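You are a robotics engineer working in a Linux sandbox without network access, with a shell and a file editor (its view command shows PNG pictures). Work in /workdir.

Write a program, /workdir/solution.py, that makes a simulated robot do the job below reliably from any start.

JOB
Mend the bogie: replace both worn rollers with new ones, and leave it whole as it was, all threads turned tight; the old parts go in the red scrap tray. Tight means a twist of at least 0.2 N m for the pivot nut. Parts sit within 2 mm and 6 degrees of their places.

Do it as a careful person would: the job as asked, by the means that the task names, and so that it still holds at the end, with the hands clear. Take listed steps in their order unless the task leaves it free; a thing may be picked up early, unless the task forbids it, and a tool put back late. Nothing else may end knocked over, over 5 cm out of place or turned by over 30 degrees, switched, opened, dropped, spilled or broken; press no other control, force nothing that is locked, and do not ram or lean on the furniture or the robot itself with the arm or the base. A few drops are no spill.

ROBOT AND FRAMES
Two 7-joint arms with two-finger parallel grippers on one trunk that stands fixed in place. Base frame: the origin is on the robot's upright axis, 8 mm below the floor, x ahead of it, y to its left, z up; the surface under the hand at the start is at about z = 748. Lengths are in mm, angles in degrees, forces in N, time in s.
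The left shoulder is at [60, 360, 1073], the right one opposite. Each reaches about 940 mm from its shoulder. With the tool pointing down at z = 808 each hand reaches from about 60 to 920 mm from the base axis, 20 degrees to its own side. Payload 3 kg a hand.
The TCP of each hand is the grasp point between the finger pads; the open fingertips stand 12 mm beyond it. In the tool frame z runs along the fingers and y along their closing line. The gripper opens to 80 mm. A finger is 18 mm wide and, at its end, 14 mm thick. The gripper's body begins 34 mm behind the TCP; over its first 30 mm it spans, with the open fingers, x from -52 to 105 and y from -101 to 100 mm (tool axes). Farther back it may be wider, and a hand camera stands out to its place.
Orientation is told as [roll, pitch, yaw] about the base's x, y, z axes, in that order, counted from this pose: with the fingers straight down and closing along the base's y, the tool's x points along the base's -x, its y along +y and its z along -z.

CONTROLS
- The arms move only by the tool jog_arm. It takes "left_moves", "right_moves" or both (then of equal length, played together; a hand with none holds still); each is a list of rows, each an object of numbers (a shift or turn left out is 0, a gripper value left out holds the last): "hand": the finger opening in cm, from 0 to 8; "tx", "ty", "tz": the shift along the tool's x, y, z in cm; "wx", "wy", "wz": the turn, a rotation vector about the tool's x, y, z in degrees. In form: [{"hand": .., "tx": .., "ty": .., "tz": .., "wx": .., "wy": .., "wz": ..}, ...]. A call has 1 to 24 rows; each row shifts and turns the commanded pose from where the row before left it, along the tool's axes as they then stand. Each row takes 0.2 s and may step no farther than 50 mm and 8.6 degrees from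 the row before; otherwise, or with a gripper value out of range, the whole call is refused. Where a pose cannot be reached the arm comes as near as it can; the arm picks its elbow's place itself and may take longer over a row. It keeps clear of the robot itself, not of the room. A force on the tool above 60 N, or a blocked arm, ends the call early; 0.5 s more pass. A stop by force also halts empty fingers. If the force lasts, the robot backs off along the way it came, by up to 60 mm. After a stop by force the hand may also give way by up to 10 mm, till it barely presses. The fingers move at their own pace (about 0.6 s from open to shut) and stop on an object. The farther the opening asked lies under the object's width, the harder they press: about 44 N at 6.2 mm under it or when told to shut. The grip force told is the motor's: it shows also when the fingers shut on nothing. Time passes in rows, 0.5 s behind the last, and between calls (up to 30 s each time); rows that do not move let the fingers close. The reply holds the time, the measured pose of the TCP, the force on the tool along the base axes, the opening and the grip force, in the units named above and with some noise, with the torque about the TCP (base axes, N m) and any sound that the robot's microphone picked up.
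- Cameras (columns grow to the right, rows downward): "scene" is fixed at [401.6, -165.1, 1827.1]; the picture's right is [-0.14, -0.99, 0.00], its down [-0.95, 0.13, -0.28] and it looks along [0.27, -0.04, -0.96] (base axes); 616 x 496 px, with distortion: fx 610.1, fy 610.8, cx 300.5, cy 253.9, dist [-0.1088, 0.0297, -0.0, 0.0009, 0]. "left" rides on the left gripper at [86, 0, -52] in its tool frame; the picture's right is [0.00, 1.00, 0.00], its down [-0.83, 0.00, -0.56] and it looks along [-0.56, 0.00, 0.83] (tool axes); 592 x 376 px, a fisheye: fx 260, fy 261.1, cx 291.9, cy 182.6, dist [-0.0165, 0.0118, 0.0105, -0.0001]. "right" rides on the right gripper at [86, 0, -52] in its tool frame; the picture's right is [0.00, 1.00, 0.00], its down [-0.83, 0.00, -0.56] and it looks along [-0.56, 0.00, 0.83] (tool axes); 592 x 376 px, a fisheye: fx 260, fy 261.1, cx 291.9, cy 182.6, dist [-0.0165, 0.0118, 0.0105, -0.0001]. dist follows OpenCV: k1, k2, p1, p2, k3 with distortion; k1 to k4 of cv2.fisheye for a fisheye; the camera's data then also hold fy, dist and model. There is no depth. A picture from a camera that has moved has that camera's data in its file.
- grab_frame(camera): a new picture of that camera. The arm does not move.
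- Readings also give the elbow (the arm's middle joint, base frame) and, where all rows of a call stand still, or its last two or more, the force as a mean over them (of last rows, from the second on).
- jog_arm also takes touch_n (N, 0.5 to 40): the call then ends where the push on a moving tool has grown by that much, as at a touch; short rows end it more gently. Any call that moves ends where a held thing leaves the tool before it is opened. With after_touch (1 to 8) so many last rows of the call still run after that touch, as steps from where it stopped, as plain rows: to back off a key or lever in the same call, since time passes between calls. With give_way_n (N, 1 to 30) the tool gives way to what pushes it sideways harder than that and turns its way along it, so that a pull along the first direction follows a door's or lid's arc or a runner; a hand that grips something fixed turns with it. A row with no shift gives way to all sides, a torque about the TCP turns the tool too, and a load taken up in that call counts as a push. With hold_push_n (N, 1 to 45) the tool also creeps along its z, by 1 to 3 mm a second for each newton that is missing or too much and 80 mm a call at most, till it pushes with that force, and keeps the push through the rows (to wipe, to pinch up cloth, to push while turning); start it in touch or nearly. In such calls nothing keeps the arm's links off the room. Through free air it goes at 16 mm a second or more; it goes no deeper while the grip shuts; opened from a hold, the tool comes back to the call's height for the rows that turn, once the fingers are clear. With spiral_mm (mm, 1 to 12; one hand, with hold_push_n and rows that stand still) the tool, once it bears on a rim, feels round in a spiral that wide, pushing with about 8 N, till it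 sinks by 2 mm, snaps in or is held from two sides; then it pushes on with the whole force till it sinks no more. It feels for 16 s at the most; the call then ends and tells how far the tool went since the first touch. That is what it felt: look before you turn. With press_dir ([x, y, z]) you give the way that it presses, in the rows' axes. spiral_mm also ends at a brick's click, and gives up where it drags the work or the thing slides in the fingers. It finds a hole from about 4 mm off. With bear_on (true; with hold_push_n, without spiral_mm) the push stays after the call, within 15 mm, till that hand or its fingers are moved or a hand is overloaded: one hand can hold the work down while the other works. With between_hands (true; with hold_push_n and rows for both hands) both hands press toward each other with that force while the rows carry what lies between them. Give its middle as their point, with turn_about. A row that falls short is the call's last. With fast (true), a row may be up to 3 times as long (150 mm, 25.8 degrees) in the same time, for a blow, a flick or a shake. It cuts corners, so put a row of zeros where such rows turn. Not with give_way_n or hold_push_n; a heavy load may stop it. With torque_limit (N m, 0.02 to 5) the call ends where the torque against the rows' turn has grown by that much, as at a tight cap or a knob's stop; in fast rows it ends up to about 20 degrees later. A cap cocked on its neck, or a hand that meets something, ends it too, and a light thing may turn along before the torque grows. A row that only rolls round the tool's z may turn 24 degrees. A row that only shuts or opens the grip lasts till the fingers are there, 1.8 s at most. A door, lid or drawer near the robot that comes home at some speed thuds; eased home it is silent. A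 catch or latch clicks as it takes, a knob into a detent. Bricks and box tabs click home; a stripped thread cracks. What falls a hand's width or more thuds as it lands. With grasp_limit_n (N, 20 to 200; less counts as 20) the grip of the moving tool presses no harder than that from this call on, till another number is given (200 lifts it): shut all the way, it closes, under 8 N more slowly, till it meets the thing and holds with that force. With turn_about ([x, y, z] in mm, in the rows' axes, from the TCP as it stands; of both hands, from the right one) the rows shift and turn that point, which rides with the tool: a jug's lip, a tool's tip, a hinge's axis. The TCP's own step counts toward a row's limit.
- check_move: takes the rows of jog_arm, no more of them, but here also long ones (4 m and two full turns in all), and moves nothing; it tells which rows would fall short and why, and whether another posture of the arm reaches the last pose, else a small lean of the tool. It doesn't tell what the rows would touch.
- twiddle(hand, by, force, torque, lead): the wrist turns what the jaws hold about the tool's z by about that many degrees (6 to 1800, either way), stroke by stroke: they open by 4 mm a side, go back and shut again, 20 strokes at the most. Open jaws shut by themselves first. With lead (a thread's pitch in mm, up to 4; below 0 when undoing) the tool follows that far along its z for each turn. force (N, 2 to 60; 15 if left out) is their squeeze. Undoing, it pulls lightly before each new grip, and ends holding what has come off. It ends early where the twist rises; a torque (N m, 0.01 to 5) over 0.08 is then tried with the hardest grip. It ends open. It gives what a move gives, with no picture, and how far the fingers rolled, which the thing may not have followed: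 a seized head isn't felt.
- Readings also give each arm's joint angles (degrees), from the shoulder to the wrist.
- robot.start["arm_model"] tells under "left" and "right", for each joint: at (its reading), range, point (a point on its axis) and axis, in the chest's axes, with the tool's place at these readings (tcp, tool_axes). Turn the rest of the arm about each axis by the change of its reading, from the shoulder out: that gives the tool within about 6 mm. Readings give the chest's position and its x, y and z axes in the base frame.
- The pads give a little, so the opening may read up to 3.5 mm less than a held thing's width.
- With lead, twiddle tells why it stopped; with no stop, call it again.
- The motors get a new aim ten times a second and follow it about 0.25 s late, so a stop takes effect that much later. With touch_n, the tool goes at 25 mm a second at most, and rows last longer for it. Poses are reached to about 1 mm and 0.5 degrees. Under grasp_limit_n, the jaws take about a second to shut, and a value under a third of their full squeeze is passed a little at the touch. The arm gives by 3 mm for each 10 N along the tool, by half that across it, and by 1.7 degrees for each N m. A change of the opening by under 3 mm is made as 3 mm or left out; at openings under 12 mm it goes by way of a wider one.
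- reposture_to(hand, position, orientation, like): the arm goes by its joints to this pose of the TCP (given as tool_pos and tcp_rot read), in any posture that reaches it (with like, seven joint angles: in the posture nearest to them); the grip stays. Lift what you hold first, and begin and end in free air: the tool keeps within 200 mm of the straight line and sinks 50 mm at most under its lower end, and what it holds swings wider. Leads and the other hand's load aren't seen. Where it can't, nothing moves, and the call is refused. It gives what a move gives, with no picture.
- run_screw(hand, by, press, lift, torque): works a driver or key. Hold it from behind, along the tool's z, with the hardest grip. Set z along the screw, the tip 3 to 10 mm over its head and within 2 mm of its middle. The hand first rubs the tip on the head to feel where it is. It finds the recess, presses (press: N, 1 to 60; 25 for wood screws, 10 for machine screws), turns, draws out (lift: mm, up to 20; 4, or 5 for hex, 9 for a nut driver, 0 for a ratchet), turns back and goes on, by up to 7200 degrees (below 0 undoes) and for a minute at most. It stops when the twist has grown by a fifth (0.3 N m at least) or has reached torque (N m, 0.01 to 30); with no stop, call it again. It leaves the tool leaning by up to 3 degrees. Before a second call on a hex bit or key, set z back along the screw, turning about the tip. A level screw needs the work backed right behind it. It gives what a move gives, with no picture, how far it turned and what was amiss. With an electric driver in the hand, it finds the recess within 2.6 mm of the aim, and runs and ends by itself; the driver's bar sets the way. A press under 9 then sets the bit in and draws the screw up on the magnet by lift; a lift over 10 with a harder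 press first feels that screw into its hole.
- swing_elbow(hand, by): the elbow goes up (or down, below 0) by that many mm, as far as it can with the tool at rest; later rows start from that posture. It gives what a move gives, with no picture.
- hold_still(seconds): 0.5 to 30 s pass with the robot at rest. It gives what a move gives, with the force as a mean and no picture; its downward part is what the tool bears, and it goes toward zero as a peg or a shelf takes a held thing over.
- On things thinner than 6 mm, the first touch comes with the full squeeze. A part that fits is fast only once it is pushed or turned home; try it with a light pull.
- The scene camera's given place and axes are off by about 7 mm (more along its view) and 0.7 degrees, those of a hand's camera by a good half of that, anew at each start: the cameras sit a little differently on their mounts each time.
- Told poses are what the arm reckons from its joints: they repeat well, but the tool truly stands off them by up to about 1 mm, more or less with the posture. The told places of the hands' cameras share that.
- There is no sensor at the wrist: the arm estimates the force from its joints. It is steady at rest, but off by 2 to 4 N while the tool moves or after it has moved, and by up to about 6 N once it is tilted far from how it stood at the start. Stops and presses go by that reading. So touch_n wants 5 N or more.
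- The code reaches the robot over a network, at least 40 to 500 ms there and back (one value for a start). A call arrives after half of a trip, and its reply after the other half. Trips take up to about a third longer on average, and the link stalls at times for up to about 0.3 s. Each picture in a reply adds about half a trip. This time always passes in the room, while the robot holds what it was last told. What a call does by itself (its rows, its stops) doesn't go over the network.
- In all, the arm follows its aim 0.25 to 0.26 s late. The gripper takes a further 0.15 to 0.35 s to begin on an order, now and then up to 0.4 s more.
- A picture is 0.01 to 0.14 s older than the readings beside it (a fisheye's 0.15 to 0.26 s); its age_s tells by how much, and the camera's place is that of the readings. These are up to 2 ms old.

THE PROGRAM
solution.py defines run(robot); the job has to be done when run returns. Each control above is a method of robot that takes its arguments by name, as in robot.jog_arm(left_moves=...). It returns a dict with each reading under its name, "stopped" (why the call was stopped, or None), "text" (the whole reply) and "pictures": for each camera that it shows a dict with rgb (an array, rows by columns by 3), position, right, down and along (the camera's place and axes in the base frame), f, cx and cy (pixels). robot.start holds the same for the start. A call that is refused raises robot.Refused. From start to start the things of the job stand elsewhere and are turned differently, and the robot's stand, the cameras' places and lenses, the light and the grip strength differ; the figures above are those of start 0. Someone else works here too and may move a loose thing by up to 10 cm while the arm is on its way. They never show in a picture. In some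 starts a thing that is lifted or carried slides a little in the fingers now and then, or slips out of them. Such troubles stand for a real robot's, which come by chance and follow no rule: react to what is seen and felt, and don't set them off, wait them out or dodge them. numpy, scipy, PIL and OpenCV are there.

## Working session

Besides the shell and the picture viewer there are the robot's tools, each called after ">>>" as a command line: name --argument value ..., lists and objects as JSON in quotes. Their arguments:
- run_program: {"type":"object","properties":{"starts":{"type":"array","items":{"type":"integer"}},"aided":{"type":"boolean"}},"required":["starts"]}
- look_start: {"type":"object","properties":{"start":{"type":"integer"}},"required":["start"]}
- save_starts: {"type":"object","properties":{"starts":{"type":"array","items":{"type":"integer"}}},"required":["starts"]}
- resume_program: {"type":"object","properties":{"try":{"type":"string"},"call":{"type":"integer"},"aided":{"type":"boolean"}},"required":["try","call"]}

Start 0 reads:
t: 0.0
left_tool_pos: [334.4, 26.7, 1163.5]
left_tcp_rot: [0.0, 0.0, 0.0]
left_force: [-0.1, 0.1, -0.1]
left_ft_torque: [-0.01, -0.01, 0.0]
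left_gripper_width: 80.2
left_gripper_force: 0.0
left_joint angles: [40.1, -23.4, 8.8, 128.9, 3.7, 74.3, 47.2]
left_elbow: [13.0, 382.9, 1394.8]
right_tool_pos: [527.8, -383.1, 1096.9]
right_tcp_rot: [0.0, 0.1, 0.0]
right_force: [0.1, 0.1, 0.0]
right_ft_torque: [-0.01, 0.01, 0.0]
right_gripper_width: 80.2
right_gripper_force: 0.0
right_joint angles: [-3.0, -14.7, 0.2, 130.9, 0.0, 63.8, -2.9]
right_elbow: [60.1, -360.0, 1400.0]
chest position: [-0.0, 0.2, 1073.0]
chest axes: [[1.0, 0.0, 0.0], [0.0, 1.0, 0.0], [0.0, 0.0, 1.0]]
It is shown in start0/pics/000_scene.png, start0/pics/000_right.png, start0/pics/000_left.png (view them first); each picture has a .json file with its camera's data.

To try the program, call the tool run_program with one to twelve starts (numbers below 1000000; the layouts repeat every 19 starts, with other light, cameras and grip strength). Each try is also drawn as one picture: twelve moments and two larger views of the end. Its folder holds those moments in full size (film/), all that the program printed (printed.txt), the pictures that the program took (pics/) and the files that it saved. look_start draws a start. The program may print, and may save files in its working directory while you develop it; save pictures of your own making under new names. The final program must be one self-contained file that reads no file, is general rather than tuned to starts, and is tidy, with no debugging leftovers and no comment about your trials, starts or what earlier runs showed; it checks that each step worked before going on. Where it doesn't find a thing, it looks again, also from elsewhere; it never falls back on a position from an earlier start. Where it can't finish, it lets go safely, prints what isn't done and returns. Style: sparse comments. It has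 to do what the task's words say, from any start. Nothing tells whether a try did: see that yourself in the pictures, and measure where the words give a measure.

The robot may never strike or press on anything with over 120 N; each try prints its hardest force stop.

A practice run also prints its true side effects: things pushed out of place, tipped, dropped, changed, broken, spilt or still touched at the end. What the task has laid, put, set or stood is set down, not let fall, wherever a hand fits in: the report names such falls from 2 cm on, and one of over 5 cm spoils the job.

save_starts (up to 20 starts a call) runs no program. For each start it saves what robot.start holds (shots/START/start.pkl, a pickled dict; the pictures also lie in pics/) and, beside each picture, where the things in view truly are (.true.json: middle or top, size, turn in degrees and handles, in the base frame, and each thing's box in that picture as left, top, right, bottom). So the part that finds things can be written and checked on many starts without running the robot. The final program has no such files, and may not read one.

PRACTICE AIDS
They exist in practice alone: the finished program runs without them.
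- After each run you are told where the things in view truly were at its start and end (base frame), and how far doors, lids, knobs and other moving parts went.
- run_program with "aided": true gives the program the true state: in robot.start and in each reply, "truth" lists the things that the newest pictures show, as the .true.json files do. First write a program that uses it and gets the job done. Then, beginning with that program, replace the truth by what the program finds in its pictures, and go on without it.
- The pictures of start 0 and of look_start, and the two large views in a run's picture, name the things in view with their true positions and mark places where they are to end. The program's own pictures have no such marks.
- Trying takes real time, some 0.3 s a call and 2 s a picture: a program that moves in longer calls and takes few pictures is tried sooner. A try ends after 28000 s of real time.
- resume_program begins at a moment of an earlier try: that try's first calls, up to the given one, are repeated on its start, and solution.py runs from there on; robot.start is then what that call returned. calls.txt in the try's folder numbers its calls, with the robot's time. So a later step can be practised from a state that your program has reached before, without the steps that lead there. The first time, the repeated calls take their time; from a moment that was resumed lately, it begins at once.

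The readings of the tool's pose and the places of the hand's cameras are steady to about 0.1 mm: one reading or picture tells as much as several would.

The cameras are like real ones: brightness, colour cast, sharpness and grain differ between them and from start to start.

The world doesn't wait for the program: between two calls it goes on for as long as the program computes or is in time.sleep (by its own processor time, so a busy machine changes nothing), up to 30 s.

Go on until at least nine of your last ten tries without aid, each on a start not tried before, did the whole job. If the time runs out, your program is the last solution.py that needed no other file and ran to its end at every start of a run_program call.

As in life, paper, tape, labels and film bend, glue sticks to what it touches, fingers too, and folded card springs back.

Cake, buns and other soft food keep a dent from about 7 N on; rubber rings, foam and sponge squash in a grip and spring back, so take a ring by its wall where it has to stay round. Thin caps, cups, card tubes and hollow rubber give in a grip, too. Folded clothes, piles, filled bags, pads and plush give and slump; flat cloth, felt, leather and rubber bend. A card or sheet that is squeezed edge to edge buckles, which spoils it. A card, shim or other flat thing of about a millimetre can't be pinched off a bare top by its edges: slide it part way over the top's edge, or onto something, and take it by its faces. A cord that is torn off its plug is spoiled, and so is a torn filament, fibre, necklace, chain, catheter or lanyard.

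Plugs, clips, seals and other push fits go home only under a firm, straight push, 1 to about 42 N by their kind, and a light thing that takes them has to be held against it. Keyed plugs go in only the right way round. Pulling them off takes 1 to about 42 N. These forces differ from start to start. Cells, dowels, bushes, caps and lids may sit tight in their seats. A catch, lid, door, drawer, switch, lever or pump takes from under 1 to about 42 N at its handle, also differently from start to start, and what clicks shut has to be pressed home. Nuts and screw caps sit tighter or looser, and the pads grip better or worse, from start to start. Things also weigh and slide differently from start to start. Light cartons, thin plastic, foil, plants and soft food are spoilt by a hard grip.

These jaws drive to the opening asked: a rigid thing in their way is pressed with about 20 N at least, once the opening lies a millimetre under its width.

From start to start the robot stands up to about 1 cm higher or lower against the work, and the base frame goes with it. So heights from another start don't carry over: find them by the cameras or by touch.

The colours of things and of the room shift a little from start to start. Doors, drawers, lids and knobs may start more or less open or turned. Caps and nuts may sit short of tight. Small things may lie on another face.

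```bash
cd /workdir; ls -laR . | head -50; cat start0/pics/*.json; nproc; free -g
```

```text
.:
total 16
drwxr-xr-x  4 agent agent 4096 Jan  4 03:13 .
drwxr-xr-x 22 root  root  4096 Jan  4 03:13 ..
drwxr-xr-x  2 agent agent 4096 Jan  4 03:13 pics
drwxr-xr-x  3 agent agent 4096 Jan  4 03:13 start0

./pics:
total 8
drwxr-xr-x 2 agent agent 4096 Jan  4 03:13 .
drwxr-xr-x 4 agent agent 4096 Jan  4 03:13 ..

./start0:
total 12
drwxr-xr-x 3 agent agent 4096 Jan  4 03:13 .
drwxr-xr-x 4 agent agent 4096 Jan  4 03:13 ..
drwxr-xr-x 2 agent agent 4096 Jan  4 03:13 pics

./start0/pics:
total 1052
drwxr-xr-x 2 agent agent   4096 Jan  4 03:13 .
drwxr-xr-x 3 agent agent   4096 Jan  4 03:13 ..
-rw-r--r-- 1 agent agent    269 Jan  1  1970 000_left.json
-rw-r--r-- 1 agent agent 349085 Jan  1  1970 000_left.png
-rw-r--r-- 1 agent agent    272 Jan  1  1970 000_right.json
-rw-r--r-- 1 agent agent 320020 Jan  1  1970 000_right.png
-rw-r--r-- 1 agent agent    274 Jan  1  1970 000_scene.json
-rw-r--r-- 1 agent agent 380586 Jan  1  1970 000_scene.png
{"position": [248.2, 26.7, 1216.7], "right": [0.0003, 1.0, 0.0008], "down": [0.8276, -0.0006, 0.5615], "along": [0.5615, 0.0005, -0.8276], "f": 260.0, "cx": 291.9, "cy": 182.6, "fy": 261.1, "dist": [-0.0165, 0.0118, 0.0105, -0.0001], "model": "fisheye", "age_s": 0.172}{"position": [442.3, -383.4, 1148.1], "right": [-0.0005, 1.0, 0.0007], "down": [0.8276, -0.0001, 0.5614], "along": [0.5614, 0.0009, -0.8276], "f": 260.0, "cx": 291.9, "cy": 182.6, "fy": 261.1, "dist": [-0.0165, 0.0118, 0.0105, -0.0001], "model": "fisheye", "age_s": 0.212}{"position": [401.6, -165.1, 1827.1], "right": [-0.1402, -0.9901, 0.0], "down": [-0.9514, 0.1347, -0.2769], "along": [0.2742, -0.0388, -0.9609], "f": 610.1, "cx": 300.5, "cy": 253.9, "fy": 610.8, "dist": [-0.1088, 0.0297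, -0.0, 0.0009, 0], "model": "radial", "age_s": 0.076}2
               total        used        free      shared  buff/cache   available
Mem:               3           0           3           0           0           3
Swap:              0           0           0
```

View /workdir/start0/pics/000_scene.png

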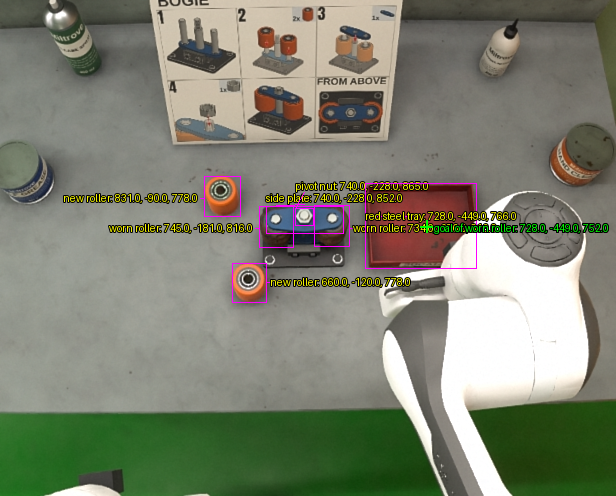

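View /workdir/start0/pics/000_right.png

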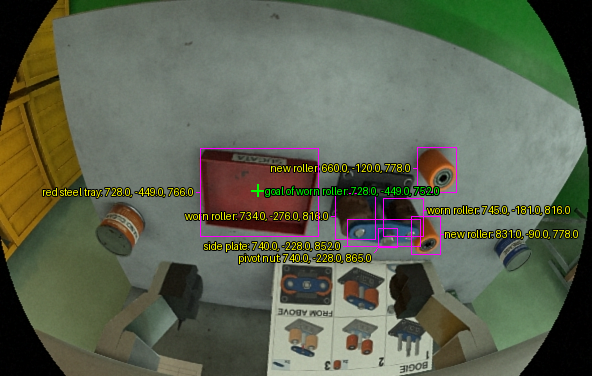

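View /workdir/start0/pics/000_left.png

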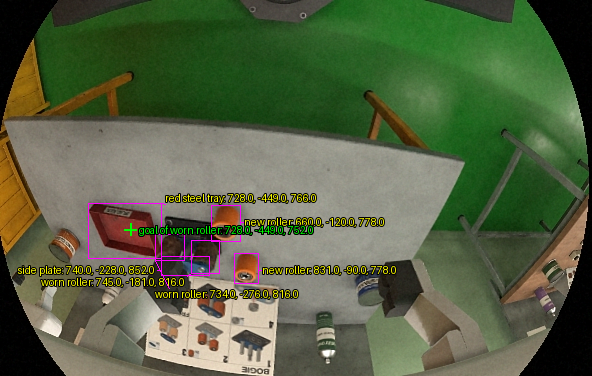

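>>> save_starts --starts '[0,1,2,3,4,5,6,7,8,9,10,11,12,13,14,15,16,17,18]'

```text
shots/0: start.pkl, pics/000_scene.true.json, pics/000_right.true.json, pics/000_left.true.json
shots/1: start.pkl, pics/000_scene.true.json, pics/000_right.true.json, pics/000_left.true.json
shots/2: start.pkl, pics/000_scene.true.json, pics/000_right.true.json, pics/000_left.true.json
shots/3: start.pkl, pics/000_scene.true.json, pics/000_right.true.json, pics/000_left.true.json
shots/4: start.pkl, pics/000_scene.true.json, pics/000_right.true.json, pics/000_left.true.json
shots/5: start.pkl, pics/000_scene.true.json, pics/000_right.true.json, pics/000_left.true.json
shots/6: start.pkl, pics/000_scene.true.json, pics/000_right.true.json, pics/000_left.true.json
shots/7: start.pkl, pics/000_scene.true.json, pics/000_right.true.json, pics/000_left.true.json
shots/8: start.pkl, pics/000_scene.true.json, pics/000_right.true.json, pics/000_left.true.json
shots/9: start.pkl, pics/000_scene.true.json, pics/000_right.true.json, pics/000_left.true.json
shots/10: start.pkl, pics/000_scene.true.json, pics/000_right.true.json, pics/000_left.true.json
shots/11: start.pkl, pics/000_scene.true.json, pics/000_right.true.json, pics/000_left.true.json
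shots/12: start.pkl, pics/000_scene.true.json, pics/000_right.true.json, pics/000_left.true.json
shots/13: start.pkl, pics/000_scene.true.json, pics/000_right.true.json, pics/000_left.true.json
shots/14: start.pkl, pics/000_scene.true.json, pics/000_right.true.json, pics/000_left.true.json
shots/15: start.pkl, pics/000_scene.true.json, pics/000_right.true.json, pics/000_left.true.json
shots/16: start.pkl, pics/000_scene.true.json, pics/000_right.true.json, pics/000_left.true.json
shots/17: start.pkl, pics/000_scene.true.json, pics/000_right.true.json, pics/000_left.true.json
shots/18: start.pkl, pics/000_scene.true.json, pics/000_right.true.json, pics/000_left.true.json
```

```bash
cd /workdir; ls -R shots/0; cat shots/0/pics/000_scene.true.json; echo; python3 -c "
import pickle
s=pickle.load(open('shots/0/start.pkl','rb'))
for k,v in s.items():
    if k=='pictures':
        for c,p in v.items(): print(c,{a:(b.shape if a=='rgb' else b) for a,b in p.items()})
    else: print(k,':',v)
"; python3 -c "import cv2,scipy,numpy,sys;print(cv2.__version__,scipy.__version__,numpy.__version__,sys.version)"; pip list 2>/dev/null
```

```text
shots/0:
pics
start.pkl

shots/0/pics:
000_left.json
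000_left.png
000_left.true.json
000_right.json
000_right.png
000_right.true.json
000_scene.json
000_scene.png
000_scene.true.json
{"time_s": 0.0, "things": [{"name": "side plate", "centre": [740.0, -228.0, 852.0], "size": [130.0, 46.0, 10.0], "yaw": -97.0, "tilt": 0, "foot_top_z": [847.0, 857.0], "box": [266, 206, 343, 233]}, {"name": "new roller", "centre": [660.0, -120.0, 778.0], "size": [58.0, 58.0, 60.0], "yaw": -164.0, "tilt": 0, "foot_top_z": [748.0, 808.0], "box": [232, 263, 266, 302]}, {"name": "new roller", "centre": [831.0, -90.0, 778.0], "size": [58.0, 58.0, 60.0], "yaw": -111.0, "tilt": 0, "foot_top_z": [748.0, 808.0], "box": [204, 176, 240, 216]}, {"name": "pivot nut", "centre": [740.0, -228.0, 865.0], "size": [29.0, 25.0, 15.0], "yaw": -97.0, "tilt": 0, "foot_top_z": [857.0, 872.0], "box": [295, 208, 313, 225]}, {"name": "worn roller", "centre": [745.0, -181.0, 816.0], "size": [58.0, 58.0, 60.0], "yaw": -97.0, "tilt": 0, "foot_top_z": [786.0, 846.0], "box": [259, 206, 293, 247]}, {"name": "worn roller", "centre": [734.0, -276.0, 816.0], "size": [58.0, 58.0, 60.0], "yaw": -97.0, "tilt": 0, "foot_top_z": [786.0, 846.0], "box": [314, 205, 349, 246]}, {"name": "red scrap tray", "top": [728.0, -449.0, 752.0], "size": [192.0, 142.0], "yaw": -97.0}, {"name": "red steel tray", "centre": [728.0, -449.0, 766.0], "size": [200.0, 150.0, 36.0], "yaw": -97.0, "tilt": 0, "foot_top_z": [748.0, 784.0], "box": [365, 183, 476, 268]}]}
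stopped : None
text : t: 0.0
left_tool_pos: [334.4, 26.7, 1163.5]
left_tcp_rot: [0.0, 0.0, 0.0]
left_force: [-0.1, 0.1, -0.1]
left_ft_torque: [-0.01, -0.01, 0.0]
left_gripper_width: 80.2
left_gripper_force: 0.0
left_joint angles: [40.1, -23.4, 8.8, 128.9, 3.7, 74.3, 47.2]
left_elbow: [13.0, 382.9, 1394.8]
right_tool_pos: [527.8, -383.1, 1096.9]
right_tcp_rot: [0.0, 0.1, 0.0]
right_force: [0.1, 0.1, 0.0]
right_ft_torque: [-0.01, 0.01, 0.0]
right_gripper_width: 80.2
right_gripper_force: 0.0
right_joint angles: [-3.0, -14.7, 0.2, 130.9, 0.0, 63.8, -2.9]
right_elbow: [60.1, -360.0, 1400.0]
chest position: [-0.0, 0.2, 1073.0]
chest axes: [[1.0, 0.0, 0.0], [0.0, 1.0, 0.0], [0.0, 0.0, 1.0]]
t : 0.0
left_tool_pos : [334.4, 26.7, 1163.5]
left_tcp_rot : [0.0, 0.0, 0.0]
left_force : [-0.1, 0.1, -0.1]
left_ft_torque : [-0.01, -0.01, 0.0]
left_gripper_width : 80.2
left_gripper_force : 0.0
left_joint angles : [40.1, -23.4, 8.8, 128.9, 3.7, 74.3, 47.2]
left_elbow : [13.0, 382.9, 1394.8]
right_tool_pos : [527.8, -383.1, 1096.9]
right_tcp_rot : [0.0, 0.1, 0.0]
right_force : [0.1, 0.1, 0.0]
right_ft_torque : [-0.01, 0.01, 0.0]
right_gripper_width : 80.2
right_gripper_force : 0.0
right_joint angles : [-3.0, -14.7, 0.2, 130.9, 0.0, 63.8, -2.9]
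right_elbow : [60.1, -360.0, 1400.0]
chest position : [-0.0, 0.2, 1073.0]
chest axes : [[1.0, 0.0, 0.0], [0.0, 1.0, 0.0], [0.0, 0.0, 1.0]]
scene {'position': array([ 401.6, -165.1, 1827.1]), 'right': array([-0.1402, -0.9901,  0.    ]), 'down': array([-0.9514,  0.1347, -0.2769]), 'along': array([ 0.2742, -0.0388, -0.9609]), 'f': 610.1, 'cx': 300.5, 'cy': 253.9, 'fy': 610.8, 'dist': array([-0.1088,  0.0297, -0.    ,  0.0009,  0.    ]), 'model': 'radial', 'age_s': 0.076, 'rgb': (496, 616, 3)}
right {'position': array([ 442.3, -383.4, 1148.1]), 'right': array([-5.e-04,  1.e+00,  7.e-04]), 'down': array([ 8.276e-01, -1.000e-04,  5.614e-01]), 'along': array([ 0.5614,  0.0009, -0.8276]), 'f': 260.0, 'cx': 291.9, 'cy': 182.6, 'fy': 261.1, 'dist': array([-0.0165,  0.0118,  0.0105, -0.0001]), 'model': 'fisheye', 'age_s': 0.212, 'rgb': (376, 592, 3)}
left {'position': array([ 248.2,   26.7, 1216.7]), 'right': array([3.e-04, 1.e+00, 8.e-04]), 'down': array([ 8.276e-01, -6.000e-04,  5.615e-01]), 'along': array([ 5.615e-01,  5.000e-04, -8.276e-01]), 'f': 260.0, 'cx': 291.9, 'cy': 182.6, 'fy': 261.1, 'dist': array([-0.0165,  0.0118,  0.0105, -0.0001]), 'model': 'fisheye', 'age_s': 0.172, 'rgb': (376, 592, 3)}
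arm_model : {'left': {'at': [40.15, -23.42, 8.84, 128.92, 3.69, 74.3, 47.25], 'range': [[-164.0, 164.0], [-99.0, 99.0], [-164.0, 164.0], [6.0, 174.0], [-164.0, 164.0], [-33.0, 179.0], [-209.0, 119.0]], 'point': [[60.0, 360.0, 0.0], [60.0, 360.0, 0.0], [-36.0, 441.0, 290.0], [13.0, 383.1, 322.4], [275.0, 91.5, 297.6], [275.0, 91.5, 297.6], [334.6, 26.8, 190.6]], 'axis': [[0.0, 0.0, -1.0], [0.6448, 0.7644, 0.0], [0.3039, -0.2563, -0.9176], [0.7449, 0.6643, 0.0611], [-0.653, 0.7073, 0.2708], [0.7346, 0.6785, -0.0008], [0.0008, 0.0003, 1.0]], 'slides': [False, False, False, False, False, False, False], 'tcp': [334.6, 26.8, 90.6], 'tool_axes': [[-1.0, 0.0005, 0.0008], [0.0005, 1.0, -0.0003], [-0.0008, -0.0003, -1.0]]}, 'right': {'at': [-3.04, -14.67, 0.2, 130.9, 0.04, 63.83, -2.89], 'range': [[-164.0, 164.0], [-99.0, 99.0], [-164.0, 164.0], [6.0, 174.0], [-164.0, 164.0], [-33.0, 179.0], [-209.0, 119.0]], 'point': [[60.0, -360.0, 0.0], [60.0, -360.0, 0.0], [-19.9, -355.8, 305.7], [59.8, -359.7, 326.6], [440.2, -378.7, 230.9], [440.2, -378.7, 230.9], [528.0, -383.1, 123.8]], 'axis': [[0.0, 0.0, 1.0], [0.0531, 0.9986, 0.0], [-0.2529, 0.0135, 0.9674], [0.0497, 0.9988, -0.0009], [0.8959, -0.045, -0.4419], [0.05, 0.9988, -0.0002], [-0.001, -0.0002, -1.0]], 'slides': [False, False, False, False, False, False, False], 'tcp': [527.9, -383.1, 23.8], 'tool_axes': [[-1.0, -0.0004, 0.001], [-0.0004, 1.0, -0.0002], [-0.001, -0.0002, -1.0]]}}
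4.12.0 1.16.1 2.3.5 3.13.15 (main, Aug  5 2026, 12:25:43) [GCC 15.3.0]
```

```bash
cd /workdir; mkdir -p v; python3 -c "
import pickle,numpy as np,cv2
ims=[]
for i in range(19):
    s=pickle.load(open(f'shots/{i}/start.pkl','rb'))
    im=s['pictures']['scene']['rgb'].copy()
    cv2.putText(im,str(i),(10,480),0,1,(255,255,0),2)
    ims.append(cv2.resize(im,(616,496)))
ims.append(ims[0]*0)
for k in range(0,20,6):
    sub=ims[k:k+6]
    while len(sub)<6: sub.append(ims[0]*0)
    cv2.imwrite(f'v/m{k//6}.png',np.vstack([np.hstack(sub[:3]),np.hstack(sub[3:])])[:,:,::-1])
s=pickle.load(open(f'shots/0/start.pkl','rb'))
im=s['pictures']['scene']['rgb']
cv2.imwrite('v/z.png',cv2.resize(im[0:320,140:490],None,fx=4,fy=4,interpolation=cv2.INTER_CUBIC)[:,:,::-1])
"
```

```text
(no output)
```

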